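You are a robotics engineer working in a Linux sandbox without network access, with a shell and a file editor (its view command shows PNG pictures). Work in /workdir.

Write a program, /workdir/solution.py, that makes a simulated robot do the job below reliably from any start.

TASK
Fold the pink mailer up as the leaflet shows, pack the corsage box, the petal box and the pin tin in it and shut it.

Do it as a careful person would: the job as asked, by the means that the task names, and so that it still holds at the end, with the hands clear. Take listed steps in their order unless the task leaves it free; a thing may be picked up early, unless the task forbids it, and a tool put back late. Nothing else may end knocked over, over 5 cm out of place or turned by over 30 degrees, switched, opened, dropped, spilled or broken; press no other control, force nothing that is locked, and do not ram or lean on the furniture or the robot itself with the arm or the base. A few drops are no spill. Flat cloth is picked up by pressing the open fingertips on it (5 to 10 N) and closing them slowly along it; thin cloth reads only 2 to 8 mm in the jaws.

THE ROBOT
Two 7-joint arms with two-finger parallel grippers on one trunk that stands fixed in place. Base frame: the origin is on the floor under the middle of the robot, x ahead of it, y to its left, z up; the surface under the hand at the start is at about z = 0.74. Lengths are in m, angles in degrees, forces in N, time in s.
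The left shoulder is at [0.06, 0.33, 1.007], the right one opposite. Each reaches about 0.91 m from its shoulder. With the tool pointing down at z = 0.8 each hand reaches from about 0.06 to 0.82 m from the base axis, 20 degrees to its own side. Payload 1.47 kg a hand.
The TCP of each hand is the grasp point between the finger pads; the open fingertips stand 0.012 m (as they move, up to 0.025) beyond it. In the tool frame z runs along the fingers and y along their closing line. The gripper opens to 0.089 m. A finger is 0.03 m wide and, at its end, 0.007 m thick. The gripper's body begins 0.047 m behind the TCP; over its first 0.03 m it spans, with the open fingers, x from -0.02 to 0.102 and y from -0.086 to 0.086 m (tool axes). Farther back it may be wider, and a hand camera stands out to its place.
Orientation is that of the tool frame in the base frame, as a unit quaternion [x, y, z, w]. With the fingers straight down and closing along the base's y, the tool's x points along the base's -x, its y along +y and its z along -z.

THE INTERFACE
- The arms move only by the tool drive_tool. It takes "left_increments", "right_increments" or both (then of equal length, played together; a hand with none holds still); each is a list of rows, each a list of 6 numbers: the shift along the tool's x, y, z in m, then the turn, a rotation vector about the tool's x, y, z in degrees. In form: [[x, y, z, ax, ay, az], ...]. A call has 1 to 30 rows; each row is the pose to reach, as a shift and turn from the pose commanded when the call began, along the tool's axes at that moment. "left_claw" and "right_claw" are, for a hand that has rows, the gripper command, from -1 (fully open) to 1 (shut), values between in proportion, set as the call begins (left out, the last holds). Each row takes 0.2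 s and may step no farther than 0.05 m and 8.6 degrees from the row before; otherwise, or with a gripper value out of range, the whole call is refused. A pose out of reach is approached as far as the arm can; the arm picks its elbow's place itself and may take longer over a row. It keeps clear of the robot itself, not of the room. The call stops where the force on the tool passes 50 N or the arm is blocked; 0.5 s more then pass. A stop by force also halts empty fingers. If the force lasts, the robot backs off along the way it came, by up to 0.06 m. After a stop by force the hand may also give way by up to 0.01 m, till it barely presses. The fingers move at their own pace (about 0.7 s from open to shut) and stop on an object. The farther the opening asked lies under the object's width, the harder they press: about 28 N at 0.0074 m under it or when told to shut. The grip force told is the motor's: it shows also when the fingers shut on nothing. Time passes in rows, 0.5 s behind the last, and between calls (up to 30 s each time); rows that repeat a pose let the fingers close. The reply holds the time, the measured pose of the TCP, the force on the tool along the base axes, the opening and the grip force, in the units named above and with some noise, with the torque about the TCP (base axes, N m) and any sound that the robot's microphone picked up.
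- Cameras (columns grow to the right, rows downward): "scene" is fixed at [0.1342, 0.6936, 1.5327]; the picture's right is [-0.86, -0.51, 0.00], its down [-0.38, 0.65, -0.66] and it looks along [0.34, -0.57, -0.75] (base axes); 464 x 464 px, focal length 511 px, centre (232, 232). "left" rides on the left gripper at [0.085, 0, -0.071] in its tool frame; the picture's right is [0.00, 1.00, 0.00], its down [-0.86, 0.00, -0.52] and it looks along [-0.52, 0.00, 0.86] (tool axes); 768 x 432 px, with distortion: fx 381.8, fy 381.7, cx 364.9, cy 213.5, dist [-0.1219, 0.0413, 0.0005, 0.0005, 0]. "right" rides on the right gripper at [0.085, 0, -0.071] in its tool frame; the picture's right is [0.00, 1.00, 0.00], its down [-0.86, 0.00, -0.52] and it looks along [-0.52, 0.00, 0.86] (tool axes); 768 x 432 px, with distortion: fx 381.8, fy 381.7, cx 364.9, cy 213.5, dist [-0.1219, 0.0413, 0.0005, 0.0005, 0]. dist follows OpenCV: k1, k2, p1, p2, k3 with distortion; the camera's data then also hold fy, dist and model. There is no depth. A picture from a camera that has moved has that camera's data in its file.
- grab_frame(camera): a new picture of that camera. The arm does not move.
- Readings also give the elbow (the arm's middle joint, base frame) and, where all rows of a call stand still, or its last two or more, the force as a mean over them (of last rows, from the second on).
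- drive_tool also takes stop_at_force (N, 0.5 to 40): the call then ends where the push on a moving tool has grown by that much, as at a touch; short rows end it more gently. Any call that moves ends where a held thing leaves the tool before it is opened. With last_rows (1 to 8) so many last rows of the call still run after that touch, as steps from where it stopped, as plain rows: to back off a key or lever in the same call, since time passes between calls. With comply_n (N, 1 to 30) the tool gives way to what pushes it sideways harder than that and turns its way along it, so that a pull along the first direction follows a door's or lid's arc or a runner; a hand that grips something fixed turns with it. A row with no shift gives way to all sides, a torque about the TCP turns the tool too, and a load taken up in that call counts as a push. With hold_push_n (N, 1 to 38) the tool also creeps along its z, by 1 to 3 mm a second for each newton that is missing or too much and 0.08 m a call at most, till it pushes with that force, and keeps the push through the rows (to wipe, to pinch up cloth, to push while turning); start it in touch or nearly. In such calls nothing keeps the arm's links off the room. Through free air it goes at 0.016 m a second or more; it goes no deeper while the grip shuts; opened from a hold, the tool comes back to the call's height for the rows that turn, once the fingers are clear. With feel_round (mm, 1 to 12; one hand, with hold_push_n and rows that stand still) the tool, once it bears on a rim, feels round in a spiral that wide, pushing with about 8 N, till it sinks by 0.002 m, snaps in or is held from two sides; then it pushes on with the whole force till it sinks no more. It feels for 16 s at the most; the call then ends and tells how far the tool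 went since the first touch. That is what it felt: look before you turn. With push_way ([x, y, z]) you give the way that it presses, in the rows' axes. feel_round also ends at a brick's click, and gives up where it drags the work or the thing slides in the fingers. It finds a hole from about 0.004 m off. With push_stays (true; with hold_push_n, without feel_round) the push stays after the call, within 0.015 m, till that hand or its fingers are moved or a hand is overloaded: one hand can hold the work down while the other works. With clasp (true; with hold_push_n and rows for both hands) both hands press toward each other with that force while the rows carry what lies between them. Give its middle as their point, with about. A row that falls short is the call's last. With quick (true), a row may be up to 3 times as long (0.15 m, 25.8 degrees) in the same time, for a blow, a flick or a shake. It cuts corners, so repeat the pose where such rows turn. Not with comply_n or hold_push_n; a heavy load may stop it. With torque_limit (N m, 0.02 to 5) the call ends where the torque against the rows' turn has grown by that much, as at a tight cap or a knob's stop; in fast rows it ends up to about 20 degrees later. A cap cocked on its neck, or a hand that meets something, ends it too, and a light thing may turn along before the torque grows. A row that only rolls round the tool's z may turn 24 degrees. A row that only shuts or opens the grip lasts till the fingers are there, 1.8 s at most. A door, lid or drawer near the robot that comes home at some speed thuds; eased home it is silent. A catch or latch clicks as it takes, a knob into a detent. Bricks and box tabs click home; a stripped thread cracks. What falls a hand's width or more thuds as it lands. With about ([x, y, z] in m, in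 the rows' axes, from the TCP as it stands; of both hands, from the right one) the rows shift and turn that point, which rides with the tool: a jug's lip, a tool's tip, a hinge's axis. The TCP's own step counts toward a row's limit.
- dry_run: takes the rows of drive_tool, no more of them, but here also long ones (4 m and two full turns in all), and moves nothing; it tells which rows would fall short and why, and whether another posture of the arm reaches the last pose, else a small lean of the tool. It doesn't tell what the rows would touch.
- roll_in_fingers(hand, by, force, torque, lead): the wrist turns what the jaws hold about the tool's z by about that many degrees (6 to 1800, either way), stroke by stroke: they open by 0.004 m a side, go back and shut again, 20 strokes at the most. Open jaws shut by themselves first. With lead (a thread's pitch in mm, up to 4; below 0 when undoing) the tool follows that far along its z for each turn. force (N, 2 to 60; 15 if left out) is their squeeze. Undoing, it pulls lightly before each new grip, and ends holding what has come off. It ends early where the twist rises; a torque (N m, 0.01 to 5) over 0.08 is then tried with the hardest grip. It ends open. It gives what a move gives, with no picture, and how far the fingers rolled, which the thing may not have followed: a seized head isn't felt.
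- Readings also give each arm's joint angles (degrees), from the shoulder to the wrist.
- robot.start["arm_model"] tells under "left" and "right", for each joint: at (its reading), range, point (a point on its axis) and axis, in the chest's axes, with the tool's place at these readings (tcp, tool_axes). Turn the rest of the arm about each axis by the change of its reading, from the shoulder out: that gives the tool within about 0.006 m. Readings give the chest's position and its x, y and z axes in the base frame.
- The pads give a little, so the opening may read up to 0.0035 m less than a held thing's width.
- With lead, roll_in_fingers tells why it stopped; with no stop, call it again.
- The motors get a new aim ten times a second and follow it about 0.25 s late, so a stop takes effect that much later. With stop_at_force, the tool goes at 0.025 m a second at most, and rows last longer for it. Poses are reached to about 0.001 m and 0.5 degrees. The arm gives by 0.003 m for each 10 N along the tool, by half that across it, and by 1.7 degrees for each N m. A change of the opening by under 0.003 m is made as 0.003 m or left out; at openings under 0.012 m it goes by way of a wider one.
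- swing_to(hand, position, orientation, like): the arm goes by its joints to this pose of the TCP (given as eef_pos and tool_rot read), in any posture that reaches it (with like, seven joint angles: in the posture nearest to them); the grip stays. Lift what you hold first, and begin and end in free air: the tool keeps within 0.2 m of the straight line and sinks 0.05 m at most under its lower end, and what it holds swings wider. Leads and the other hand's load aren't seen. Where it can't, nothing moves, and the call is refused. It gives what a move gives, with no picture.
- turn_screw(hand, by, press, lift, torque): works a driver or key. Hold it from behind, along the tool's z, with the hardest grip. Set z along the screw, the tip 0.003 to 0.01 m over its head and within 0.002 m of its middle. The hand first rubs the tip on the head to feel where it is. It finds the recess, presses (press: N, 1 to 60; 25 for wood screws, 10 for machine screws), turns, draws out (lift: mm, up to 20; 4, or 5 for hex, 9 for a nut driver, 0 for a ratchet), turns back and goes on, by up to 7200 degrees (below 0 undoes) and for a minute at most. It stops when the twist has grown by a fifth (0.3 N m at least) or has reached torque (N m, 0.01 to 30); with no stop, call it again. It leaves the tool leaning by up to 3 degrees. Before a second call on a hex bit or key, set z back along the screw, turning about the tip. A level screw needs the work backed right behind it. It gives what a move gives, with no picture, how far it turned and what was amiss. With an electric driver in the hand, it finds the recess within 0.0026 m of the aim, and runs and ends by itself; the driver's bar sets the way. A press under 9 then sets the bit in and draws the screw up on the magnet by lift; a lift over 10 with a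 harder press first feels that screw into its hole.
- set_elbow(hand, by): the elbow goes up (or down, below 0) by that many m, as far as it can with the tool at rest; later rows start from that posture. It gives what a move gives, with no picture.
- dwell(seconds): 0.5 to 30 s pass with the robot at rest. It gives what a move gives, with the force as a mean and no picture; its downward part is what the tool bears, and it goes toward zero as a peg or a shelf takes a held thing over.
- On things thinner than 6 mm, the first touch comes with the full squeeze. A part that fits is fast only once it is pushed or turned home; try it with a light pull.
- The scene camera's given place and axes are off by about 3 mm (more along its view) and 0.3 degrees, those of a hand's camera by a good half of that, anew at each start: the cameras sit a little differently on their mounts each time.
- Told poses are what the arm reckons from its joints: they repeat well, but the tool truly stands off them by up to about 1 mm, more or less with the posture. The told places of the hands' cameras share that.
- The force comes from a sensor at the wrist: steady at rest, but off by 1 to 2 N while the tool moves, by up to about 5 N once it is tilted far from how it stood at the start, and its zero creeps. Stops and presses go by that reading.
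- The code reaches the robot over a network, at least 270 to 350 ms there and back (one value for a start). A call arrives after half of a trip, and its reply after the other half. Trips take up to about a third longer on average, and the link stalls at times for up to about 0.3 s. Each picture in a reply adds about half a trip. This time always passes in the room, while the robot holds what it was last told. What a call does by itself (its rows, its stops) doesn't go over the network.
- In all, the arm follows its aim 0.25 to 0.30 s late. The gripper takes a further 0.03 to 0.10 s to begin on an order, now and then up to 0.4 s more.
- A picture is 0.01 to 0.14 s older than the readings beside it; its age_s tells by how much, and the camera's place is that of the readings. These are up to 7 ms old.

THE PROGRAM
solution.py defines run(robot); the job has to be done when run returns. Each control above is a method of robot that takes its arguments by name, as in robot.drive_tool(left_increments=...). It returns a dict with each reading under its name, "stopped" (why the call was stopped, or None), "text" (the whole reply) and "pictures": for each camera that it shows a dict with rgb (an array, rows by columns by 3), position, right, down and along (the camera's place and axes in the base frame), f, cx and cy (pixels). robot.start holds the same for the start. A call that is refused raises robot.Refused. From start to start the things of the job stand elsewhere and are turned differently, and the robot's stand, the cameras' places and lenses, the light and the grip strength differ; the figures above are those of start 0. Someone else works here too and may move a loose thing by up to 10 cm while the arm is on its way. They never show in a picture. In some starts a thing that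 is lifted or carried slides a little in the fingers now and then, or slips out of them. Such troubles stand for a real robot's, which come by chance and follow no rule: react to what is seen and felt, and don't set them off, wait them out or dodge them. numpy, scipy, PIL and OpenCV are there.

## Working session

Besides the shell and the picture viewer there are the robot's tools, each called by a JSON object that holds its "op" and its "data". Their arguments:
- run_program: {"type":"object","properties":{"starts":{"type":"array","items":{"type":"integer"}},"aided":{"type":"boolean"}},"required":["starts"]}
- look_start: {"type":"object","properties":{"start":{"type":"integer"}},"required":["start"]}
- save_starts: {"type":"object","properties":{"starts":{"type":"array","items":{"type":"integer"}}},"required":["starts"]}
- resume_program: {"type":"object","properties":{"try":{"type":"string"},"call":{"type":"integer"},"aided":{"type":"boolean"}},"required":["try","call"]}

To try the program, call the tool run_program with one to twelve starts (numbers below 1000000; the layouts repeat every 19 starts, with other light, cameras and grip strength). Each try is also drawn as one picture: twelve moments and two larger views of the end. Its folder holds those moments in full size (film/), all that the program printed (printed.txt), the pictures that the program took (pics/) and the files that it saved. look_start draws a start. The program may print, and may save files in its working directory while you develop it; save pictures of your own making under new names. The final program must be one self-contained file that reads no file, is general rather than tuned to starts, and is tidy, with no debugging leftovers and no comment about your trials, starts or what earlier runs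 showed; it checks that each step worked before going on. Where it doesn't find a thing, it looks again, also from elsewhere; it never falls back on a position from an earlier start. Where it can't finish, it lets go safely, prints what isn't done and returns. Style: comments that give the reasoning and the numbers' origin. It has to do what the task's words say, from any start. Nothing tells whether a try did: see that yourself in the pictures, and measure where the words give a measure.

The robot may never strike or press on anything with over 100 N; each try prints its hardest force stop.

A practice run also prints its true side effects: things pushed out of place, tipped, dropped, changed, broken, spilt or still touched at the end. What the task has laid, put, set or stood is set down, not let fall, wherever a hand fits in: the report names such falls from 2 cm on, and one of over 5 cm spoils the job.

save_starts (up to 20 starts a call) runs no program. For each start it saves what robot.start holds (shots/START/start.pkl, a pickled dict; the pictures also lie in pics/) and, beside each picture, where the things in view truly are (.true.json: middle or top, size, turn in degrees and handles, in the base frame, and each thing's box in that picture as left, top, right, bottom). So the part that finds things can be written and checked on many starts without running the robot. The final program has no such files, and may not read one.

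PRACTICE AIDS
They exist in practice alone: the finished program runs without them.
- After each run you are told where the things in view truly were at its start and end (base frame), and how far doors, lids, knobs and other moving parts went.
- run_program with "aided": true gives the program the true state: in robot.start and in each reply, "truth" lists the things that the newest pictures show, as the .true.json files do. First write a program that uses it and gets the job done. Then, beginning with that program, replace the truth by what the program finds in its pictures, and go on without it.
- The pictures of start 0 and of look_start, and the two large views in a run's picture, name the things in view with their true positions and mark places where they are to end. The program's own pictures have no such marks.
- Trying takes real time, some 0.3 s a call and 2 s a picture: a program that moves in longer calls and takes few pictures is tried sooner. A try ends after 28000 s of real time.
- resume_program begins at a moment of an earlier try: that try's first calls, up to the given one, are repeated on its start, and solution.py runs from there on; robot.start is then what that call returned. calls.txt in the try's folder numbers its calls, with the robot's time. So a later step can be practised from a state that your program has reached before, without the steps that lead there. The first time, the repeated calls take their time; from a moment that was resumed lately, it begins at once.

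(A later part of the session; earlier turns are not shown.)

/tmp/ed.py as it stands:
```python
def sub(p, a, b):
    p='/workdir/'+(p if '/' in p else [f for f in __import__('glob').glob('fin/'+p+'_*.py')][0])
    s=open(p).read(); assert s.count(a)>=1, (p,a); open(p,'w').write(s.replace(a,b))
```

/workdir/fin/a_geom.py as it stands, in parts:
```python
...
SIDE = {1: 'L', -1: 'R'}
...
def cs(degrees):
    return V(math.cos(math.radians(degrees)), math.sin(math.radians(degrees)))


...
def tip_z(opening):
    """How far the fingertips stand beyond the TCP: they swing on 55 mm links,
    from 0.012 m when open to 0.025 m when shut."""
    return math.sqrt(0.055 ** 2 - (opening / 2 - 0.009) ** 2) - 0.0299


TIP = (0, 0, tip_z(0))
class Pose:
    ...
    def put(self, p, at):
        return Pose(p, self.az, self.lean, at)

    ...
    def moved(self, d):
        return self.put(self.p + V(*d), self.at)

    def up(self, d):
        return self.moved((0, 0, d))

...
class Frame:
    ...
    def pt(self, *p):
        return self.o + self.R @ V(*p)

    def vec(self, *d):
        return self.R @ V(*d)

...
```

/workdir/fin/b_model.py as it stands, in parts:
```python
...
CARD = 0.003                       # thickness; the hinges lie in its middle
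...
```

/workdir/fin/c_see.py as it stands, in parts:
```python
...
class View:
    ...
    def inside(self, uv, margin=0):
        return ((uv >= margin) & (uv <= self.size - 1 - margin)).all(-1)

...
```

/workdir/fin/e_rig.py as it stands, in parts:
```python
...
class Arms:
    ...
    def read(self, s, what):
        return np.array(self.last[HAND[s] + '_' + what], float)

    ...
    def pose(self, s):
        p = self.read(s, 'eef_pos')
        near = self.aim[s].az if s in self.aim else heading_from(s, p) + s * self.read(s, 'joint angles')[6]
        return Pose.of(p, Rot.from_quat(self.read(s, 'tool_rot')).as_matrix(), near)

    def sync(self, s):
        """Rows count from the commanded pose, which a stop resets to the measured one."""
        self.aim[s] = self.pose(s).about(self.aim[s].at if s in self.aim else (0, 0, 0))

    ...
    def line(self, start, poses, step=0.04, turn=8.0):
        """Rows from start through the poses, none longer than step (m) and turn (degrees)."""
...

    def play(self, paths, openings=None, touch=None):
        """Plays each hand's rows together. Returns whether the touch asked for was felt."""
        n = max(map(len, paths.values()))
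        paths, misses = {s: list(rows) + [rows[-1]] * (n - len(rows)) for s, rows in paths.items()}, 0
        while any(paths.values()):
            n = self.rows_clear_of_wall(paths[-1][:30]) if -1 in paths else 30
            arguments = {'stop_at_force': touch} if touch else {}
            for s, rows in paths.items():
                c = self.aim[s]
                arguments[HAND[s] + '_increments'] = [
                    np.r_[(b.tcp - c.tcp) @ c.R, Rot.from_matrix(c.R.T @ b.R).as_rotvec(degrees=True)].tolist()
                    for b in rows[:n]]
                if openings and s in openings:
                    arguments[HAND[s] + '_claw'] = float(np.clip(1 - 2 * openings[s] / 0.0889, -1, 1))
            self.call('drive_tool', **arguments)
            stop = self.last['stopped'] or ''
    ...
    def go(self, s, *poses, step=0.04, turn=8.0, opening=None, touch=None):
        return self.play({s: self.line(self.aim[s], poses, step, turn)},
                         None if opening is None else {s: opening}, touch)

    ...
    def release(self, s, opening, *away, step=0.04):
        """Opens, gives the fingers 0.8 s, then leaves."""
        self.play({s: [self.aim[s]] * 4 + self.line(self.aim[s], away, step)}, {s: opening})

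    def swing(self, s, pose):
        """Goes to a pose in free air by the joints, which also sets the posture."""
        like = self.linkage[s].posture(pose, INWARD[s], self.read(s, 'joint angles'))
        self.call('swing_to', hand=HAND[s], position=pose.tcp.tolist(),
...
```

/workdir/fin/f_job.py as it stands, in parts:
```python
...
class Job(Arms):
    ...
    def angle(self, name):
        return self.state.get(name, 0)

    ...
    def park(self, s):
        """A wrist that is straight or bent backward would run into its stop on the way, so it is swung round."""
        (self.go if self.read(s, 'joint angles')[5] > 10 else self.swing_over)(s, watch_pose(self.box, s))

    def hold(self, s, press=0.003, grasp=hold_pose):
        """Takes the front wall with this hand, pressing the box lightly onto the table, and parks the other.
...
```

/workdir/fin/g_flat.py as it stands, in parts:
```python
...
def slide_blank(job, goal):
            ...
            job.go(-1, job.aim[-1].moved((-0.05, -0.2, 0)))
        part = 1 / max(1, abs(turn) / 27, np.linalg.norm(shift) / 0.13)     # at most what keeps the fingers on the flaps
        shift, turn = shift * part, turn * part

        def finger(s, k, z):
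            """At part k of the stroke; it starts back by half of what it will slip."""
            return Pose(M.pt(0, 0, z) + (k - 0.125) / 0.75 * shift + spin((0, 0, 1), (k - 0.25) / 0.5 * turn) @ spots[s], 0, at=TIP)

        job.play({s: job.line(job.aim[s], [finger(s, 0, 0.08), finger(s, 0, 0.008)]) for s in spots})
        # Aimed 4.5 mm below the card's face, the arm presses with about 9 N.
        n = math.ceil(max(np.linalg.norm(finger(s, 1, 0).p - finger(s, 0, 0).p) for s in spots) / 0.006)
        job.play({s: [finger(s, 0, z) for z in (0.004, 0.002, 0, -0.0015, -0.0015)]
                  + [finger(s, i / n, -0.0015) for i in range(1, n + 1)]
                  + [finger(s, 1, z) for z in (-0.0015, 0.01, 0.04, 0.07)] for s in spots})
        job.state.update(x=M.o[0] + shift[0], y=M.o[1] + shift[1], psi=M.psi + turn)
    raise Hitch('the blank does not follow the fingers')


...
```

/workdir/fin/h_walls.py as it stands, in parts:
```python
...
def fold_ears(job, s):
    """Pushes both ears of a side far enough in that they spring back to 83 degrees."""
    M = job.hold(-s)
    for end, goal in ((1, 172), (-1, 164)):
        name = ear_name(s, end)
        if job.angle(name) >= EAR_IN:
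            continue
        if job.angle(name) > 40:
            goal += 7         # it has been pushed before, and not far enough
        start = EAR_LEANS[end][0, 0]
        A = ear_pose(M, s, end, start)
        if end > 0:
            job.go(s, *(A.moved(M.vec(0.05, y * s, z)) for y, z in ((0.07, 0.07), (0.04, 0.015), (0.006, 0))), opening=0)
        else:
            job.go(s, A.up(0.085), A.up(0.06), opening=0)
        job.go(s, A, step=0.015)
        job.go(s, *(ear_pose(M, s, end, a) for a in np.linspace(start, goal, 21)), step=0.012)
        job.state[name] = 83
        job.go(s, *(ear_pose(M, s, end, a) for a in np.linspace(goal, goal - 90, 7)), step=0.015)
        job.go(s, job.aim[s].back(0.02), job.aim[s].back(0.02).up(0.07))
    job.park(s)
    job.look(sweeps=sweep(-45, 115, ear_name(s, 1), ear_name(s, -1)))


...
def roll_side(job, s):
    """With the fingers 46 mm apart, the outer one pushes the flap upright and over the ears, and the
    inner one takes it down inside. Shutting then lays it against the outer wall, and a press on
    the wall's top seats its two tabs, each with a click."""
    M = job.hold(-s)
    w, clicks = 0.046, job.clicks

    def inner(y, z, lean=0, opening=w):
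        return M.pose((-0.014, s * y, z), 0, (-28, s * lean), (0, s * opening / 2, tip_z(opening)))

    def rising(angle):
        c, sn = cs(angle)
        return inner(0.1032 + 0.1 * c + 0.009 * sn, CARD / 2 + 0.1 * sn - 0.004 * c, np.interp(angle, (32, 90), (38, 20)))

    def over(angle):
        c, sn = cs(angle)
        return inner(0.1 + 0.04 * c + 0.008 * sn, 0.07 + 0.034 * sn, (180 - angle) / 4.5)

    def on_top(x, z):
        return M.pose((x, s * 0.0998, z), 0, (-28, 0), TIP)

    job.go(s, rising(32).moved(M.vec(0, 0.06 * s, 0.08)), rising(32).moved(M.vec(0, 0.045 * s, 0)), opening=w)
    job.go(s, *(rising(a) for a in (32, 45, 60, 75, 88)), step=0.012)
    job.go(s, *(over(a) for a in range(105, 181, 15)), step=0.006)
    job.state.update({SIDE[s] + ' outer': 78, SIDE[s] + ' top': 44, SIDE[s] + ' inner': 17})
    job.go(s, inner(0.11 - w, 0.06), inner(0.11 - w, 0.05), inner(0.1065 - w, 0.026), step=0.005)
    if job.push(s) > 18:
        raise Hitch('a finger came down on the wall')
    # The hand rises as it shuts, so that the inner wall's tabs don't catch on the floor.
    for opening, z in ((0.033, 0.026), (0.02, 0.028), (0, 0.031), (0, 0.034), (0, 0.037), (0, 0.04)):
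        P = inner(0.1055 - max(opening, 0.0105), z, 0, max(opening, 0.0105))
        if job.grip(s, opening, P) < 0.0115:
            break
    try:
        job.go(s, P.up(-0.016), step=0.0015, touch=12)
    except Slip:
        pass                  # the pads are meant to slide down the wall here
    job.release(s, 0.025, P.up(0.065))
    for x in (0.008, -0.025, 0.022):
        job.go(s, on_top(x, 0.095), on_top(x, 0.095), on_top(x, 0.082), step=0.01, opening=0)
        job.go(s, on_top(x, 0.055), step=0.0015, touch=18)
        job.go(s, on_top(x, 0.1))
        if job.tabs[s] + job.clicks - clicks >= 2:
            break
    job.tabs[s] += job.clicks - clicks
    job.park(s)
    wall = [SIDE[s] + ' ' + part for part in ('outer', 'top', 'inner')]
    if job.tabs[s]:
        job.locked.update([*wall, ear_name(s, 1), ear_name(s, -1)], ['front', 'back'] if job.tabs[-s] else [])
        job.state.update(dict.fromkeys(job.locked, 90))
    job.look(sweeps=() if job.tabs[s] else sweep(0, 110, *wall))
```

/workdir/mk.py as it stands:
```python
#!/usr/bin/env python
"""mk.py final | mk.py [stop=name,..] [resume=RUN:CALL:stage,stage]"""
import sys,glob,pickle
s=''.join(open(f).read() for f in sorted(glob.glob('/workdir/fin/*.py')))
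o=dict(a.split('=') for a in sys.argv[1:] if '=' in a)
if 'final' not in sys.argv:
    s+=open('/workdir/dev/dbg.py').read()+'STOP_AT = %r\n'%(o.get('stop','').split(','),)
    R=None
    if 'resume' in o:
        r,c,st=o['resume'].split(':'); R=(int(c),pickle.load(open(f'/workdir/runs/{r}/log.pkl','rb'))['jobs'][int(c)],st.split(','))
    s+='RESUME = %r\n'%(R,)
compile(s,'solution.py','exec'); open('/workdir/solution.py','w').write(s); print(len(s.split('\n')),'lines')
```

```bash
cd /workdir; cat > /tmp/e1.py <<'EOF'
exec(open('/tmp/ed.py').read())
sub('h', """        job.go(s, P.up(-0.016), step=0.0015, touch=12)
    except Slip:
        pass                  # the pads are meant to slide down the wall here
""", """        job.go(s, P.up(-0.018), step=0.003, touch=40)
    except Slip:
        pass                  # at about 33 N the pads slide down the wall, which limits the push
""")
sub('h', """    inner one takes it down inside. Shutting then lays it against the outer wall, and a press on
    the wall's top seats its two tabs, each with a click.\"\"\"""", """    inner one takes it down inside. Shutting then lays it against the outer wall, and pushing down,
    first in the grip and then on the wall's top, seats its two tabs, each with a click.\"\"\"""")
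sub('e', """        self.play({s: [self.aim[s]] * 4 + self.line(self.aim[s], away, step)}, {s: opening})
""", """        try:
            self.play({s: [self.aim[s]] * 4 + self.line(self.aim[s], away, step)}, {s: opening})
        except Slip:
            self.go(s, *away, step=step, opening=opening)
""")
EOF
python /tmp/e1.py; grep -n "roll_side\|>>" runs/052_start4/trace.txt | cut -c1-330 | sed -n 1,70p
```

```text
151:#198 t=386 roll_side:1336 | l [-21, 270, 52] F[0, -3, 0] w46.1 | r [-62, -55, 52] F[-1, 0, 6] w2.9 | front=90 LFE=86 RFE=88 LO=40 RO=40 back=87 LBE=83 LW=7 lid=-7 RBE=82 | q [-33, 16, -5, 137, 69, 54, -92] [-83, -51, 119, 112, 99, 60, -110] ey-83
152:#199 t=390 roll_side:1337 | l [-25, 145, 112] F[1, -1, 0] w45.6 | r [-63, -55, 52] F[0, 1, 5] w2.9 | front=90 LFE=89 RFE=88 LO=87 LT=4 RO=40 back=87 LI=3 LBE=89 LW=7 lid=-7 RBE=81 | q [-16, -10, 11, 155, 76, 24, -71] [-83, -51, 119, 112, 99, 60, -110] ey-83
153:#200 t=394 roll_side:1338 | l [-27, 83, 90] F[0, 0, 2] w46.8 | r [-62, -56, 52] F[-1, -1, 6] w3.1 | front=90 LFE=90 RFE=88 LO=90 LT=78 RO=40 back=87 LI=12 LBE=90 LW=7 lid=-7 RBE=81 | q [-47, -8, 64, 162, 29, -5, -8] [-83, -51, 119, 112, 98, 60, -110] ey-83
154:#201 t=397 roll_side:1340 | l [-27, 84, 47] F[0, -2, 2] w46.3 | r [-62, -56, 52] F[-1, -1, 6] w3.1 | front=90 LFE=90 RFE=88 LO=90 LT=98 RO=39 back=86 LI=46 LBE=90 LW=7 lid=-7 RBE=81 | q [-120, -10, 128, 163, -7, -16, 20] [-83, -51, 119, 112, 98, 60, -110] ey-83
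155:#202 t=398 roll_side:1346 | l [-28, 88, 47] F[0, -3, 0] w33.6 | r [-62, -57, 52] F[0, 0, 6] w2.9 | front=90 LFE=90 RFE=88 LO=90 LT=98 RO=39 back=86 LI=53 LBE=90 LW=7 lid=-7 RBE=81 | q [-121, -10, 128, 163, -8, -17, 20] [-83, -51, 119, 111, 98, 60, -110] ey-83
156:#203 t=400 roll_side:1346 | l [-27, 94, 50] F[0, -4, 0] w24.5 | r [-61, -56, 52] F[0, 1, 6] w2.9 | front=90 LFE=90 RFE=88 LO=89 LT=97 RO=39 back=86 LI=65 LBE=90 LW=7 lid=-7 RBE=81 | q [-122, -8, 127, 163, -8, -16, 19] [-83, -51, 119, 111, 98, 60, -110] ey-83
157:#204 t=402 roll_side:1346 | l [-28, 99, 53] F[-2, 0, 3] w9.1 | r [-62, -56, 51] F[0, 0, 5] w3.1 | front=91 LFE=90 RFE=88 LO=90 LT=70 RO=39 back=86 LI=111 LBE=90 LW=7 lid=-7 RBE=81 | q [-119, -8, 124, 163, -7, -15, 17] [-83, -51, 119, 111, 98, 60, -110] ey-83
158:#205 t=403 roll_side:1349 | l [-27, 100, 52] F[-1, -2, 0] w9.1 | r [-62, -55, 52] F[0, 0, 1] w2.9 | front=91 LFE=90 RFE=88 LO=90 LT=69 RO=39 back=86 LI=111 LBE=90 LW=7 lid=-7 RBE=81 | q [-120, -8, 125, 163, -8, -15, 17] [-84, -51, 119, 111, 98, 60, -109] ey-83
159:#206 t=406 roll_side:1352 | l [-29, 101, 118] F[0, -1, 0] w25.2 | r [-62, -56, 52] F[0, 0, 2] w2.9 | front=90 LFE=87 RFE=88 LO=51 LT=54 RO=39 back=86 LI=60 LBE=84 LW=7 lid=-7 RBE=81 | q [-46, -20, 65, 158, 62, 7, -36] [-84, -51, 119, 111, 98, 60, -109] ey-83
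160:#207 t=408 roll_side:1354 | l [-5, 99, 104] F[0, -1, 0] w0.0 | r [-62, -56, 52] F[0, 0, 1] w2.9 | front=90 LFE=87 RFE=88 LO=51 LT=54 RO=39 back=86 LI=60 LBE=83 LW=7 lid=-7 RBE=80 | q [-61, -10, 78, 156, 51, 0, -30] [-83, -51, 119, 111, 98, 60, -109] ey-82
161:#208 t=411 roll_side:1355 | l [-4, 100, 95] F[-2, -1, 5] w0.0 | r [-62, -55, 52] F[0, 0, 1] w2.9 | front=90 LFE=87 RFE=88 LO=51 LT=52 RO=39 back=86 LI=66 LBE=84 LW=7 lid=-7 RBE=81 | q [-71, -7, 87, 156, 45, -4, -25] [-83, -51, 119, 111, 98, 60, -109] ey-82
162:#209 t=412 roll_side:1356 | l [-7, 100, 121] F[0, -2, 0] w0.0 | r [-62, -56, 52] F[0, 0, 1] w2.9 | front=90 LFE=87 RFE=88 LO=51 LT=52 RO=39 back=86 LI=60 LBE=83 LW=7 lid=-7 RBE=80 | q [-54, -16, 69, 155, 54, 7, -31] [-83, -51, 119, 111, 98, 60, -109] ey-82
163:#210 t=414 roll_side:1354 | l [-40, 101, 103] F[0, -1, 0] w0.0 | r [-62, -55, 52] F[0, 0, 1] w2.9 | front=90 LFE=87 RFE=88 LO=50 LT=52 RO=39 back=86 LI=60 LBE=83 LW=7 lid=-7 RBE=80 | q [-42, -15, 63, 160, 62, 2, -37] [-83, -51, 119, 111, 98, 60, -109] ey-82
164:#211 t=417 roll_side:1355 | l [-40, 100, 95] F[-1, -1, 3] w0.0 | r [-62, -55, 52] F[0, 0, 0] w2.9 | front=90 LFE=87 RFE=88 LO=51 LT=54 RO=39 back=86 LI=64 LBE=84 LW=7 lid=-7 RBE=80 | q [-43, -11, 64, 160, 62, -2, -37] [-83, -51, 119, 111, 98, 60, -109] ey-82
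165:#212 t=418 roll_side:1356 | l [-39, 100, 121] F[0, -1, 0] w0.0 | r [-62, -56, 52] F[0, 0, 0] w2.9 | front=90 LFE=87 RFE=88 LO=51 LT=54 RO=39 back=86 LI=60 LBE=83 LW=7 lid=-7 RBE=80 | q [-42, -22, 60, 160, 61, 9, -34] [-83, -51, 119, 111, 98, 60, -109] ey-82
166:#213 t=421 roll_side:1354 | l [8, 101, 103] F[0, -1, 0] w0.0 | r [-62, -55, 52] F[0, 0, 1] w2.9 | front=90 LFE=87 RFE=88 LO=50 LT=54 RO=39 back=86 LI=60 LBE=83 LW=7 lid=-7 RBE=80 | q [-71, -8, 85, 154, 40, -1, -22] [-83, -51, 119, 111, 98, 60, -109] ey-82
167:#214 t=423 roll_side:1355 | l [10, 100, 95] F[-1, -1, 4] w0.0 | r [-62, -55, 52] F[0, 0, 0] w2.9 | front=90 LFE=87 RFE=88 LO=50 LT=54 RO=39 back=86 LI=64 LBE=84 LW=7 lid=-7 RBE=80 | q [-85, -6, 98, 155, 33, -3, -16] [-83, -51, 119, 111, 98, 60, -109] ey-82
168:#215 t=424 roll_side:1356 | l [8, 100, 121] F[0, -1, 0] w0.0 | r [-62, -56, 52] F[0, 0, 0] w2.9 | front=90 LFE=87 RFE=88 LO=50 LT=54 RO=39 back=86 LI=60 LBE=83 LW=7 lid=-7 RBE=80 | q [-59, -13, 72, 154, 43, 5, -23] [-83, -51, 119, 111, 98, 60, -109] ey-82
178:#229 t=452 roll_side:1336 | l [-23, 270, 53] F[1, -2, 0] w46.1 | r [-62, -55, 52] F[0, 0, 1] w2.9 | front=90 LFE=86 RFE=88 LO=50 LT=54 RO=38 back=88 LI=60 LBE=87 LW=7 lid=-8 RBE=84 | q [-35, 15, -3, 138, 70, 52, -91] [-86, -52, 119, 109, 97, 62, -110] ey-80
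179:#230 t=456 roll_side:1337 | l [-25, 145, 112] F[0, -3, 0] w46.1 | r [-62, -55, 52] F[0, 0, 0] w2.9 | front=90 LFE=87 RFE=88 LO=50 LT=54 RO=38 back=88 LI=60 LBE=85 LW=7 lid=-8 RBE=83 | q [-18, -9, 14, 154, 78, 21, -69] [-86, -52, 119, 109, 97, 62, -110] ey-80
180:#231 t=460 roll_side:1338 | l [-29, 83, 91] F[0, -1, 3] w46.1 | r [-62, -56, 52] F[1, 0, 0] w2.9 | front=90 LFE=87 RFE=88 LO=50 LT=58 RO=38 back=88 LI=62 LBE=85 LW=7 lid=-8 RBE=82 | q [-59, -9, 74, 161, 18, -4, 3] [-86, -52, 119, 109, 97, 62, -110] ey-80
181:#232 t=463 roll_side:1340 | l [-24, 87, 50] F[4, 2, 11] w51.6 | r [-62, -55, 52] F[-1, -4, 1] w3.1 | front=90 LFE=116 RFE=88 LO=56 LT=58 RO=38 back=87 LI=60 LBE=113 LW=7 lid=-8 RBE=82 | q [-119, -11, 128, 160, -3, -14, 20] [-86, -52, 119, 109, 97, 62, -111] ey-80
182:#233 t=464 roll_side:1346 | l [-25, 90, 51] F[4, 0, 9] w46.1 | r [-62, -56, 52] F[0, -4, 1] w3.1 | front=90 LFE=90 RFE=88 LO=53 LT=64 RO=38 back=87 LI=55 LBE=94 LW=7 lid=-8 RBE=82 | q [-120, -10, 128, 161, -4, -14, 19] [-86, -52, 119, 109, 97, 62, -110] ey-80
183:#234 t=466 roll_side:1346 | l [-25, 92, 52] F[0, -4, 9] w43.2 | r [-62, -56, 51] F[-1, 2, 1] w3.1 | front=90 LFE=87 RFE=88 LO=50 LT=61 RO=38 back=87 LI=58 LBE=85 LW=7 lid=-8 RBE=83 | q [-119, -10, 127, 161, -4, -14, 19] [-86, -52, 119, 108, 97, 62, -111] ey-80
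184:#235 t=467 roll_side:1346 | l [-27, 98, 54] F[-2, -2, 9] w30.5 | r [-62, -56, 52] F[-1, 2, 0] w3.1 | front=90 LFE=86 RFE=88 LO=38 LT=59 RO=38 back=87 LI=64 LBE=83 LW=7 lid=-8 RBE=83 | q [-120, -9, 126, 162, -4, -14, 18] [-86, -52, 119, 109, 97, 62, -111] ey-80
185:#236 t=469 roll_side:1346 | l [-29, 101, 55] F[0, -1, 0] w30.0 | r [-62, -56, 52] F[0, 0, 1] w3.1 | front=90 LFE=86 RFE=88 LO=35 LT=59 RO=38 back=87 LI=65 LBE=82 LW=7 lid=-8 RBE=83 | q [-117, -8, 124, 162, -3, -14, 16] [-86, -52, 119, 109, 97, 62, -111] ey-80
186:#237 t=470 roll_side:1346 | l [-28, 100, 58] F[0, -1, 0] w30.0 | r [-62, -55, 52] F[0, 0, 1] w3.1 | front=90 LFE=85 RFE=88 LO=35 LT=57 RO=38 back=87 LI=64 LBE=82 LW=7 lid=-8 RBE=83 | q [-113, -8, 120, 162, 0, -13, 15] [-86, -52, 119, 109, 97, 62, -111] ey-80
187:#238 t=472 roll_side:1346 | l [-29, 100, 61] F[0, -2, 0] w30.0 | r [-63, -55, 52] F[0, 1, 1] w3.1 | front=90 LFE=85 RFE=88 LO=36 LT=57 RO=38 back=87 LI=62 LBE=82 LW=7 lid=-8 RBE=83 | q [-109, -7, 117, 162, 2, -12, 13] [-86, -52, 119, 109, 97, 62, -111] ey-80
188:#239 t=474 roll_side:1349 | l [-28, 100, 55] F[-1, -2, 2] w30.0 | r [-63, -55, 52] F[0, 0, 1] w3.1 | front=90 LFE=85 RFE=88 LO=34 LT=58 RO=38 back=87 LI=66 LBE=82 LW=7 lid=-8 RBE=83 | q [-116, -8, 123, 162, -3, -14, 17] [-86, -52, 119, 109, 97, 62, -111] ey-80
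189:#240 t=476 roll_side:1352 | l [-28, 101, 56] F[0, -1, 0] w30.7 | r [-63, -55, 52] F[0, 0, 0] w3.1 | front=90 LFE=85 RFE=88 LO=34 LT=58 RO=38 back=87 LI=66 LBE=82 LW=7 lid=-8 RBE=83 | q [-116, -8, 123, 162, -2, -13, 16] [-86, -52, 119, 109, 97, 62, -111] ey-80
190:   >> stopped in row 1 (left hand): the held thing left the tool; the commanded pose is now the measured one
205:#262 t=527 roll_side:1336 | l [-23, 270, 53] F[0, -3, 0] w46.1 | r [-62, -56, 52] F[-1, -1, 6] w2.9 | front=90 LFE=86 RFE=88 LO=39 LT=54 RO=38 back=87 LI=60 LBE=82 LW=7 lid=-9 RBE=82 | q [-35, 16, -5, 136, 70, 53, -92] [-86, -52, 120, 108, 97, 61, -109] ey-79
206:#263 t=531 roll_side:1337 | l [-24, 145, 112] F[0, -2, 0] w46.1 | r [-62, -56, 52] F[-1, -1, 6] w2.9 | front=90 LFE=86 RFE=88 LO=39 LT=54 RO=38 back=87 LI=60 LBE=82 LW=7 lid=-9 RBE=82 | q [-17, -8, 11, 153, 76, 23, -70] [-86, -52, 120, 108, 97, 61, -109] ey-79
207:#264 t=535 roll_side:1338 | l [-25, 83, 91] F[-1, -1, 2] w46.1 | r [-62, -56, 52] F[0, 0, 6] w2.9 | front=90 LFE=86 RFE=88 LO=40 LT=58 RO=38 back=86 LI=63 LBE=83 LW=6 lid=-9 RBE=81 | q [-57, -8, 70, 161, 21, -5, -2] [-86, -52, 120, 108, 97, 61, -109] ey-79
208:#265 t=538 roll_side:1340 | l [-18, 86, 51] F[4, 2, 11] w51.1 | r [-62, -55, 51] F[-1, -4, 6] w2.9 | front=91 LFE=149 RFE=88 LO=51 LT=58 RO=38 back=87 LI=62 LBE=130 LW=6 lid=-9 RBE=82 | q [-124, -11, 130, 160, -7, -15, 21] [-86, -52, 120, 108, 97, 61, -110] ey-79
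209:#266 t=539 roll_side:1346 | l [-19, 92, 52] F[3, 2, 13] w41.3 | r [-62, -55, 51] F[-2, -4, 6] w2.9 | front=90 LFE=144 RFE=88 LO=49 LT=64 RO=38 back=86 LI=57 LBE=122 LW=6 lid=-9 RBE=81 | q [-124, -10, 130, 161, -8, -15, 20] [-86, -52, 120, 108, 97, 61, -110] ey-79
210:#267 t=541 roll_side:1346 | l [-20, 94, 53] F[3, -4, 8] w36.7 | r [-62, -56, 52] F[-2, -2, 6] w3.1 | front=90 LFE=139 RFE=88 LO=45 LT=62 RO=38 back=86 LI=60 LBE=99 LW=6 lid=-9 RBE=80 | q [-125, -9, 129, 161, -9, -15, 20] [-86, -52, 120, 108, 97, 61, -110] ey-79
211:#268 t=542 roll_side:1346 | l [-21, 98, 54] F[1, -1, 6] w31.9 | r [-61, -56, 52] F[-1, 1, 6] w3.1 | front=90 LFE=130 RFE=88 LO=38 LT=60 RO=38 back=87 LI=63 LBE=82 LW=6 lid=-9 RBE=82 | q [-126, -8, 129, 162, -10, -15, 19] [-86, -52, 120, 108, 97, 62, -110] ey-79
212:#269 t=544 roll_side:1346 | l [-22, 99, 56] F[1, -1, 3] w30.0 | r [-61, -56, 52] F[-1, 0, 6] w3.1 | front=90 LFE=127 RFE=88 LO=36 LT=60 RO=38 back=87 LI=63 LBE=81 LW=6 lid=-9 RBE=82 | q [-124, -8, 127, 162, -8, -15, 18] [-86, -52, 120, 108, 97, 62, -110] ey-79
213:#270 t=546 roll_side:1346 | l [-23, 99, 58] F[0, -1, 0] w30.0 | r [-62, -56, 52] F[-1, 1, 6] w3.1 | front=90 LFE=124 RFE=88 LO=36 LT=58 RO=38 back=87 LI=63 LBE=81 LW=6 lid=-9 RBE=82 | q [-121, -7, 124, 162, -6, -14, 16] [-86, -52, 120, 108, 97, 62, -110] ey-79
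214:#271 t=547 roll_side:1346 | l [-23, 99, 61] F[0, -1, 0] w30.5 | r [-62, -56, 52] F[-1, 0, 6] w3.1 | front=90 LFE=121 RFE=88 LO=37 LT=57 RO=38 back=87 LI=62 LBE=81 LW=6 lid=-9 RBE=82 | q [-117, -6, 121, 162, -4, -13, 14] [-86, -52, 120, 108, 97, 61, -110] ey-79
215:#272 t=549 roll_side:1349 | l [-22, 100, 56] F[-1, -1, 2] w30.5 | r [-62, -55, 52] F[0, 0, 1] w3.1 | front=90 LFE=126 RFE=88 LO=35 LT=58 RO=38 back=87 LI=66 LBE=81 LW=6 lid=-9 RBE=82 | q [-123, -8, 126, 162, -8, -14, 18] [-86, -52, 120, 108, 97, 61, -110] ey-79
216:#273 t=556 roll_side:1352 | l [-23, 100, 79] F[0, -1, 0] w30.7 | r [-62, -56, 52] F[0, 0, 1] w2.9 | front=90 LFE=113 RFE=88 LO=39 LT=54 RO=38 back=86 LI=59 LBE=82 LW=6 lid=-9 RBE=81 | q [-73, -5, 83, 162, 19, -9, -4] [-86, -52, 120, 108, 97, 61, -110] ey-79
217:   >> stopped in row 5 (left hand): the held thing left the tool; the commanded pose is now the measured one
232:#295 t=602 roll_side:1336 | l [-24, 271, 53] F[1, -3, 0] w45.6 | r [-62, -54, 52] F[-1, -1, 6] w2.9 | front=90 LFE=86 RFE=88 LO=40 LT=56 RO=38 back=86 LI=60 LBE=81 LW=6 lid=-9 RBE=81 | q [-35, 15, -4, 138, 69, 53, -91] [-87, -52, 120, 107, 96, 61, -110] ey-79
233:#296 t=606 roll_side:1337 | l [-26, 146, 113] F[0, -2, 0] w45.6 | r [-62, -54, 52] F[0, 0, 6] w2.9 | front=90 LFE=86 RFE=88 LO=40 LT=56 RO=38 back=86 LI=60 LBE=81 LW=6 lid=-9 RBE=81 | q [-18, -10, 12, 154, 76, 23, -70] [-87, -52, 120, 107, 96, 61, -110] ey-79
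234:#297 t=610 roll_side:1338 | l [-27, 84, 92] F[1, -1, 3] w45.6 | r [-62, -54, 52] F[0, -1, 6] w2.9 | front=90 LFE=86 RFE=88 LO=41 LT=58 RO=38 back=86 LI=63 LBE=82 LW=6 lid=-9 RBE=81 | q [-53, -9, 67, 161, 24, -5, -3] [-87, -52, 120, 107, 96, 61, -110] ey-80
235:#298 t=613 roll_side:1340 | l [-21, 86, 50] F[3, 2, 10] w51.1 | r [-62, -54, 52] F[-2, -4, 6] w2.9 | front=90 LFE=117 RFE=88 LO=50 LT=58 RO=38 back=86 LI=62 LBE=112 LW=6 lid=-9 RBE=81 | q [-121, -10, 128, 161, -4, -15, 19] [-87, -52, 120, 107, 96, 61, -110] ey-80
236:#299 t=614 roll_side:1346 | l [-22, 92, 52] F[2, 2, 12] w41.5 | r [-62, -54, 52] F[-1, -4, 6] w2.9 | front=90 LFE=102 RFE=88 LO=48 LT=64 RO=38 back=86 LI=56 LBE=102 LW=6 lid=-9 RBE=81 | q [-121, -10, 127, 162, -5, -15, 19] [-87, -52, 120, 107, 96, 62, -110] ey-80
237:#300 t=616 roll_side:1346 | l [-24, 96, 53] F[2, 0, 8] w36.7 | r [-62, -53, 52] F[-1, -2, 6] w3.1 | front=90 LFE=86 RFE=88 LO=44 LT=60 RO=38 back=87 LI=60 LBE=85 LW=6 lid=-9 RBE=82 | q [-121, -8, 126, 162, -5, -14, 17] [-87, -52, 120, 107, 96, 62, -110] ey-80
238:#301 t=618 roll_side:1346 | l [-26, 101, 54] F[2, -2, 4] w30.0 | r [-62, -53, 52] F[0, -2, 6] w3.1 | front=91 LFE=86 RFE=88 LO=35 LT=60 RO=38 back=88 LI=64 LBE=83 LW=6 lid=-9 RBE=83 | q [-120, -8, 125, 163, -5, -15, 16] [-87, -52, 120, 107, 96, 62, -110] ey-80
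239:#302 t=619 roll_side:1346 | l [-26, 101, 55] F[0, -2, 1] w30.0 | r [-62, -54, 52] F[-1, -1, 6] w3.1 | front=91 LFE=87 RFE=88 LO=34 LT=60 RO=38 back=88 LI=64 LBE=82 LW=6 lid=-9 RBE=83 | q [-119, -7, 123, 163, -4, -14, 15] [-87, -52, 120, 107, 96, 62, -110] ey-80
240:#303 t=621 roll_side:1346 | l [-25, 101, 59] F[0, -3, 0] w30.0 | r [-62, -54, 52] F[0, -1, 6] w3.1 | front=90 LFE=86 RFE=88 LO=35 LT=57 RO=38 back=88 LI=63 LBE=82 LW=6 lid=-9 RBE=83 | q [-114, -6, 119, 163, -1, -13, 13] [-87, -52, 120, 107, 96, 62, -110] ey-80
241:#304 t=622 roll_side:1346 | l [-26, 100, 62] F[0, -3, 0] w30.0 | r [-62, -53, 52] F[0, 1, 6] w3.1 | front=90 LFE=85 RFE=88 LO=37 LT=56 RO=38 back=87 LI=61 LBE=82 LW=6 lid=-9 RBE=82 | q [-108, -6, 115, 163, 3, -13, 10] [-87, -52, 120, 107, 96, 61, -110] ey-79
242:#305 t=625 roll_side:1349 | l [-26, 99, 56] F[0, -2, 1] w30.0 | r [-63, -54, 52] F[0, 0, 1] w3.1 | front=90 LFE=85 RFE=88 LO=34 LT=58 RO=38 back=87 LI=66 LBE=81 LW=6 lid=-9 RBE=82 | q [-119, -7, 123, 163, -4, -15, 16] [-87, -52, 120, 107, 96, 61, -110] ey-79
243:#306 t=626 roll_side:1352 | l [-26, 100, 56] F[-1, -2, 2] w30.5 | r [-63, -54, 52] F[0, 1, 1] w3.1 | front=90 LFE=85 RFE=88 LO=34 LT=58 RO=38 back=87 LI=66 LBE=81 LW=6 lid=-9 RBE=82 | q [-119, -7, 123, 163, -4, -14, 15] [-87, -52, 120, 107, 96, 61, -110] ey-79
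244:   >> stopped in row 3 (left hand): the held thing left the tool; the commanded pose is now the measured one
```

```bash
cd /workdir; cat > /tmp/e1.py <<'EOF'
exec(open('/tmp/ed.py').read())
sub('h', """    \"\"\"With the fingers 46 mm apart, the outer one pushes the flap upright and over the ears, and the
    inner one takes it down inside. Shutting""", """    \"\"\"With the fingers 46 mm apart, the inner one pushes the flap upright, over the ears and down inside,
    while the outer one comes down outside. Shutting""")
sub('h', """Shutting then lays it against the outer wall, and pushing down,
    first in the grip and then on the wall's top, seats its two tabs, each with a click.\"\"\"
    M = job.hold(-s)
    w, clicks = 0.046, job.clicks
""", """Shutting then lays it against the outer wall, and pushing down,
    first in the grip and then on the wall's top, seats its two tabs, each with a click.\"\"\"
    M = job.hold(-s)
    w, clicks = 0.046, job.clicks
    wall = [SIDE[s] + ' ' + part for part in ('outer', 'top', 'inner')]
""")
sub('h', """    def on_top(x, z):
        return M.pose((x, s * 0.0998, z), 0, (-28, 0), TIP)

    job.go(s, rising(32).moved(M.vec(0, 0.06 * s, 0.08)), rising(32).moved(M.vec(0, 0.045 * s, 0)), opening=w)
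    job.go(s, *(rising(a) for a in (32, 45, 60, 75, 88)), step=0.012)
    job.go(s, *(over(a) for a in range(105, 181, 15)), step=0.006)
    job.state.update({SIDE[s] + ' outer': 78, SIDE[s] + ' top': 44, SIDE[s] + ' inner': 17})
""", """    def righting(angle):
        \"\"\"A flap that is already curled inward is pushed upright by the outer finger.\"\"\"
        c, sn = cs(angle)
        return rising(angle).put(M.pt(-0.014, s * (0.1032 + 0.052 * c + 0.009 * sn), 0.052 * sn - 0.004 * c), (0, -s * w / 2, tip_z(w)))

    def on_top(x, z):
        return M.pose((x, s * 0.0998, z), 0, (-28, 0), TIP)

    curled = job.angle(wall[1]) + job.angle(wall[2]) > 80
    path = [(righting if curled else rising)(a) for a in (32, 45, 60, 75, 88)]
    job.go(s, path[0].moved(M.vec(0, 0.06 * s, 0.08)), path[0].moved(M.vec(0, 0.045 * s, 0)), opening=w)
    job.go(s, *path, step=0.012)
    if not curled:
        job.go(s, *(over(a) for a in range(105, 181, 15)), step=0.006)
        job.state.update(zip(wall, (78, 44, 17)))      # where the folds would spring back to from here
""")
sub('h', """            break
    try:
        job.go(s, P.up(-0.018)""", """            break
    job.state.update(zip(wall, (50, 54, 60)))
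    try:
        job.go(s, P.up(-0.018)""")
sub('h', """    job.park(s)
    wall = [SIDE[s] + ' ' + part for part in ('outer', 'top', 'inner')]
""", """    job.park(s)
""")
sub('h', """    for x in (0.008, -0.025, 0.022):
        job.go(s, on_top(x, 0.095), on_top(x, 0.095), on_top(x, 0.082), step=0.01, opening=0)
        job.go(s, on_top(x, 0.055), step=0.0015, touch=18)
        job.go(s, on_top(x, 0.1))
        if job.tabs[s] + job.clicks - clicks >= 2:
            break
""", """    for x in (0.008, -0.025, 0.022):
        job.go(s, on_top(x, 0.095), on_top(x, 0.095), on_top(x, 0.082), step=0.01, opening=0)
        job.go(s, on_top(x, 0.055), step=0.0015, touch=18)
        job.go(s, on_top(x, 0.1))
        if job.tabs[s] + job.clicks - clicks >= 2:
            break
""")
EOF
python /tmp/e1.py; grep -n "roll_side:13[45][0-9]\|>>" runs/052_start13/trace.txt | cut -c1-200 | grep -B1 click | head -20; grep -n "slide_blank" runs/052_start13/trace.txt | cut -c1-130; grep -n ">>" runs/052_start13/trace.txt | cut -c1-200 | head -8
```

```text
319:#253 t=512 roll_side:1355 | l [-5, 99, 94] F[-1, 0, 2] w0.0 | r [-61, -57, 52] F[0, 1, 0] w2.8 | back=88 front=90 LO=90 LBE=90 LFE=90 LT=89 RO=41 RBE=83 LI=90 lid=-4 LW=7 RFE=86 | q [-103, -27, 88
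320:   >> heard: click, click
--
366:#280 t=572 roll_side:1355 | l [-61, 55, 52] F[0, -1, 1] w2.8 | r [-5, -100, 95] F[-2, 0, 3] w0.0 | back=88 front=90 LO=90 LBE=90 LFE=90 LT=89 RO=90 RBE=90 LI=90 lid=-5 LW=7 RFE=90 RT=86 RI=93 | q 
367:   >> heard: click, click
5:#12 t=20 slide_blank:1045 | l [32, 133, 33] F[0, 0, 0] w0.0 | r [-36, -132, 32] F[0, 0, 0] w0.0 |  | q [1, -17, -4, 173, -2, 23,
6:#13 t=23 slide_blank:1048 | l [39, 131, 27] F[-1, 0, 3] w0.0 | r [-43, -130, 28] F[0, 0, 1] w0.0 |  | q [0, -11, -5, 170, -2, 21
14:#27 t=49 slide_blank:1045 | l [32, 133, 33] F[0, 0, 0] w0.0 | r [-36, -132, 32] F[0, 0, 0] w0.0 |  | q [11, -15, -18, 171, -11,
15:#28 t=52 slide_blank:1048 | l [40, 130, 28] F[-1, 0, 2] w0.0 | r [-49, -128, 27] F[0, 0, 2] w0.0 |  | q [12, -8, -20, 166, -8, 
23:#42 t=78 slide_blank:1045 | l [34, 133, 34] F[0, 0, 0] w0.0 | r [-37, -134, 32] F[0, 0, 0] w0.0 |  | q [28, -13, -39, 167, -20,
24:#43 t=83 slide_blank:1048 | l [51, 127, 27] F[0, 0, 1] w0.0 | r [-72, -119, 28] F[0, 0, 1] w0.0 |  | q [35, 4, -41, 153, 6, 24,
33:#58 t=110 slide_blank:1045 | l [28, 135, 33] F[0, 0, 0] w0.0 | r [-25, -135, 32] F[1, 0, 0] w0.0 |  | q [5, -2, -12, 158, 0, 24
34:#59 t=117 slide_blank:1048 | l [47, 121, 34] F[0, 0, 0] w0.0 | r [-96, -112, 34] F[0, 0, 0] w0.0 |  | q [8, 9, -9, 143, 4, 28, 
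35:#60 t=118 slide_blank:1048 | l [47, 122, 95] F[0, 0, 0] w0.0 | r [-95, -112, 95] F[0, 0, 0] w0.0 |  | q [8, 0, -10, 141, 0, 39,
37:#64 t=126 slide_blank:1045 | l [6, 134, 33] F[0, 0, 0] w0.0 | r [14, -139, 33] F[0, 0, 0] w0.0 |  | q [7, 4, -11, 151, 2, 25, -
38:#65 t=132 slide_blank:1048 | l [-27, 132, 95] F[0, 0, 0] w0.0 | r [-1, -140, 95] F[0, 0, 0] w0.0 |  | q [1, -30, -10, 169, -8, 
7:   >> stopped in row 11 (left hand): the force on the tool passed its limit at 50 N (the readings are from after the stop); the commanded pose is now the measured one
16:   >> stopped in row 12 (left hand): the force on the tool passed its limit at 50 N (the readings are from after the stop); the commanded pose is now the measured one
25:   >> stopped in row 21 (left hand): the force on the tool passed its limit at 50 N (the readings are from after the stop); the commanded pose is now the measured one
67:   >> the right forearm leant on something, up to 61 N
68:   >> hardest press of base, trunk or arm so far: 49 N
69:   >> stopped in row 11 (right hand): the arm was blocked (forearm on something outside); the commanded pose is now the measured one
71:   >> the right forearm leant on something, up to 34 N
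72:   >> hardest press of base, trunk or arm so far: 49 N
```

```bash
cd /workdir; cat > /tmp/e1.py <<'EOF'
exec(open('/tmp/ed.py').read())
sub('e', """    def play(self, paths, openings=None, touch=None):
        \"\"\"Plays each hand's rows together. Returns whether the touch asked for was felt.\"\"\"
""", """    def play(self, paths, openings=None, touch=None, push=None):
        \"\"\"Plays each hand's rows together, pressing with `push` newtons if given.
        Returns whether the touch asked for was felt.\"\"\"
""")
sub('e', """            arguments = {'stop_at_force': touch} if touch else {}
""", """            arguments = {name: force for name, force in (('stop_at_force', touch), ('hold_push_n', push)) if force}
""")
sub('g', """        job.play({s: job.line(job.aim[s], [finger(s, 0, 0.08), finger(s, 0, 0.008)]) for s in spots})
        # Aimed 4.5 mm below the card's face, the arm presses with about 9 N.
        n = math.ceil(max(np.linalg.norm(finger(s, 1, 0).p - finger(s, 0, 0).p) for s in spots) / 0.006)
        job.play({s: [finger(s, 0, z) for z in (0.004, 0.002, 0, -0.0015, -0.0015)]
                  + [finger(s, i / n, -0.0015) for i in range(1, n + 1)]
                  + [finger(s, 1, z) for z in (-0.0015, 0.01, 0.04, 0.07)] for s in spots})
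""", """        job.play({s: job.line(job.aim[s], [finger(s, 0, z) for z in (0.08, 0.012, 0.008, 0.005, CARD)]) for s in spots})
        n = math.ceil(max(np.linalg.norm(finger(s, 1, 0).p - finger(s, 0, 0).p) for s in spots) / 0.006)
        job.play({s: [finger(s, k, CARD) for k in np.clip(np.arange(-3, n + 2) / n, 0, 1)] for s in spots}, push=10)
        for s in spots:
            job.sync(s)
        job.play({s: [job.aim[s].up(z) for z in (0.01, 0.04, 0.07)] for s in spots})
""")
EOF
python /tmp/e1.py; grep "==" runs/052_start13/printed.txt | head -30; sed -n 62,73p runs/052_start13/trace.txt | cut -c1-260; python mk.py stop=lift_front
```

```text
== survey #0 t=0
== calibrate #8 t=14
== calibrate #23 t=40
== calibrate #38 t=68
== calibrate #54 t=101
== lift_front #76 t=144
== crease_front(np.float64(0.0215),) #93 t=186
== fold_back(np.float64(0.073),) #118 t=234
== fold_ears(1,) #160 t=310
== fold_ears(-1,) #183 t=356
== raise_side(-1,) #206 t=406
== raise_side(1,) #216 t=429
== square_back(1,) #234 t=464
== roll_side(1,) #241 t=479
== roll_side(-1,) #259 t=523
== pack('corsage box',) #289 t=587
== pack('petal box',) #305 t=620
== pack('petal box',) #321 t=656
== hunt('petal box',) #322 t=658
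#99 t=205 crease_front:1150 | l [48, 7, 30] F[-5, 1, 25] w0.0 | r [-28, -24, 43] F[-5, -5, 14] w0.0 | front=160 LFE=-72 RFE=-72 | q [-14, 21, 18, 128, 19, 52, -98] [27, 41, 39, 106, -68, 37, 16] ey-200
#100 t=206 crease_front:1150 | l [49, 7, 30] F[-5, 1, 25] w0.0 | r [-28, -24, 42] F[-5, -6, 17] w0.0 | front=160 LFE=-75 RFE=-75 | q [-14, 21, 18, 128, 19, 52, -98] [27, 42, 39, 106, -68, 37, 16] ey-199
#101 t=207 crease_front:1150 | l [49, 7, 30] F[-5, 1, 24] w0.0 | r [-28, -24, 42] F[-6, -8, 20] w0.0 | front=161 LFE=-77 RFE=-77 | q [-14, 21, 18, 128, 19, 52, -98] [27, 42, 39, 106, -68, 37, 17] ey-199
#102 t=211 crease_front:1153 | l [49, 7, 30] F[-5, 1, 25] w0.0 | r [-101, -25, 123] F[1, 0, 0] w0.0 | front=92 LFE=-40 RFE=-40 | q [-14, 21, 18, 128, 19, 52, -98] [37, 24, 39, 117, -72, 45, 32] ey-211
#103 t=214 crease_front:1154 | l [27, 183, 187] F[-2, 5, 1] w0.0 | r [-19, -201, 198] F[0, 0, 0] w0.0 | front=92 LFE=-40 RFE=-40 | q [-35, 3, 1, 126, 35, 84, -135] [-63, 30, 103, 142, 10, 22, -66] ey-429
   >> the right forearm leant on something, up to 61 N
   >> hardest press of base, trunk or arm so far: 49 N
   >> stopped in row 11 (right hand): the arm was blocked (forearm on something outside); the commanded pose is now the measured one
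#104 t=215 clear:956 | l [28, 176, 187] F[0, 0, 0] w12.0 | r [-19, -201, 198] F[0, 0, 0] w0.0 | front=92 LFE=-40 RFE=-40 | q [-35, 3, 2, 126, 35, 84, -135] [-63, 30, 103, 142, 10, 22, -66] ey-429
   >> the right forearm leant on something, up to 34 N
   >> hardest press of base, trunk or arm so far: 49 N
#105 t=216 clear:956 | l [28, 176, 187] F[0, 0, 0] w12.0 | r [-19, -201, 198] F[0, 0, 0] w12.0 | front=92 LFE=-40 RFE=-40 | q [-35, 3, 2, 126, 35, 84, -135] [-63, 30, 103, 142, 10, 22, -66] ey-428
1843 lines
```

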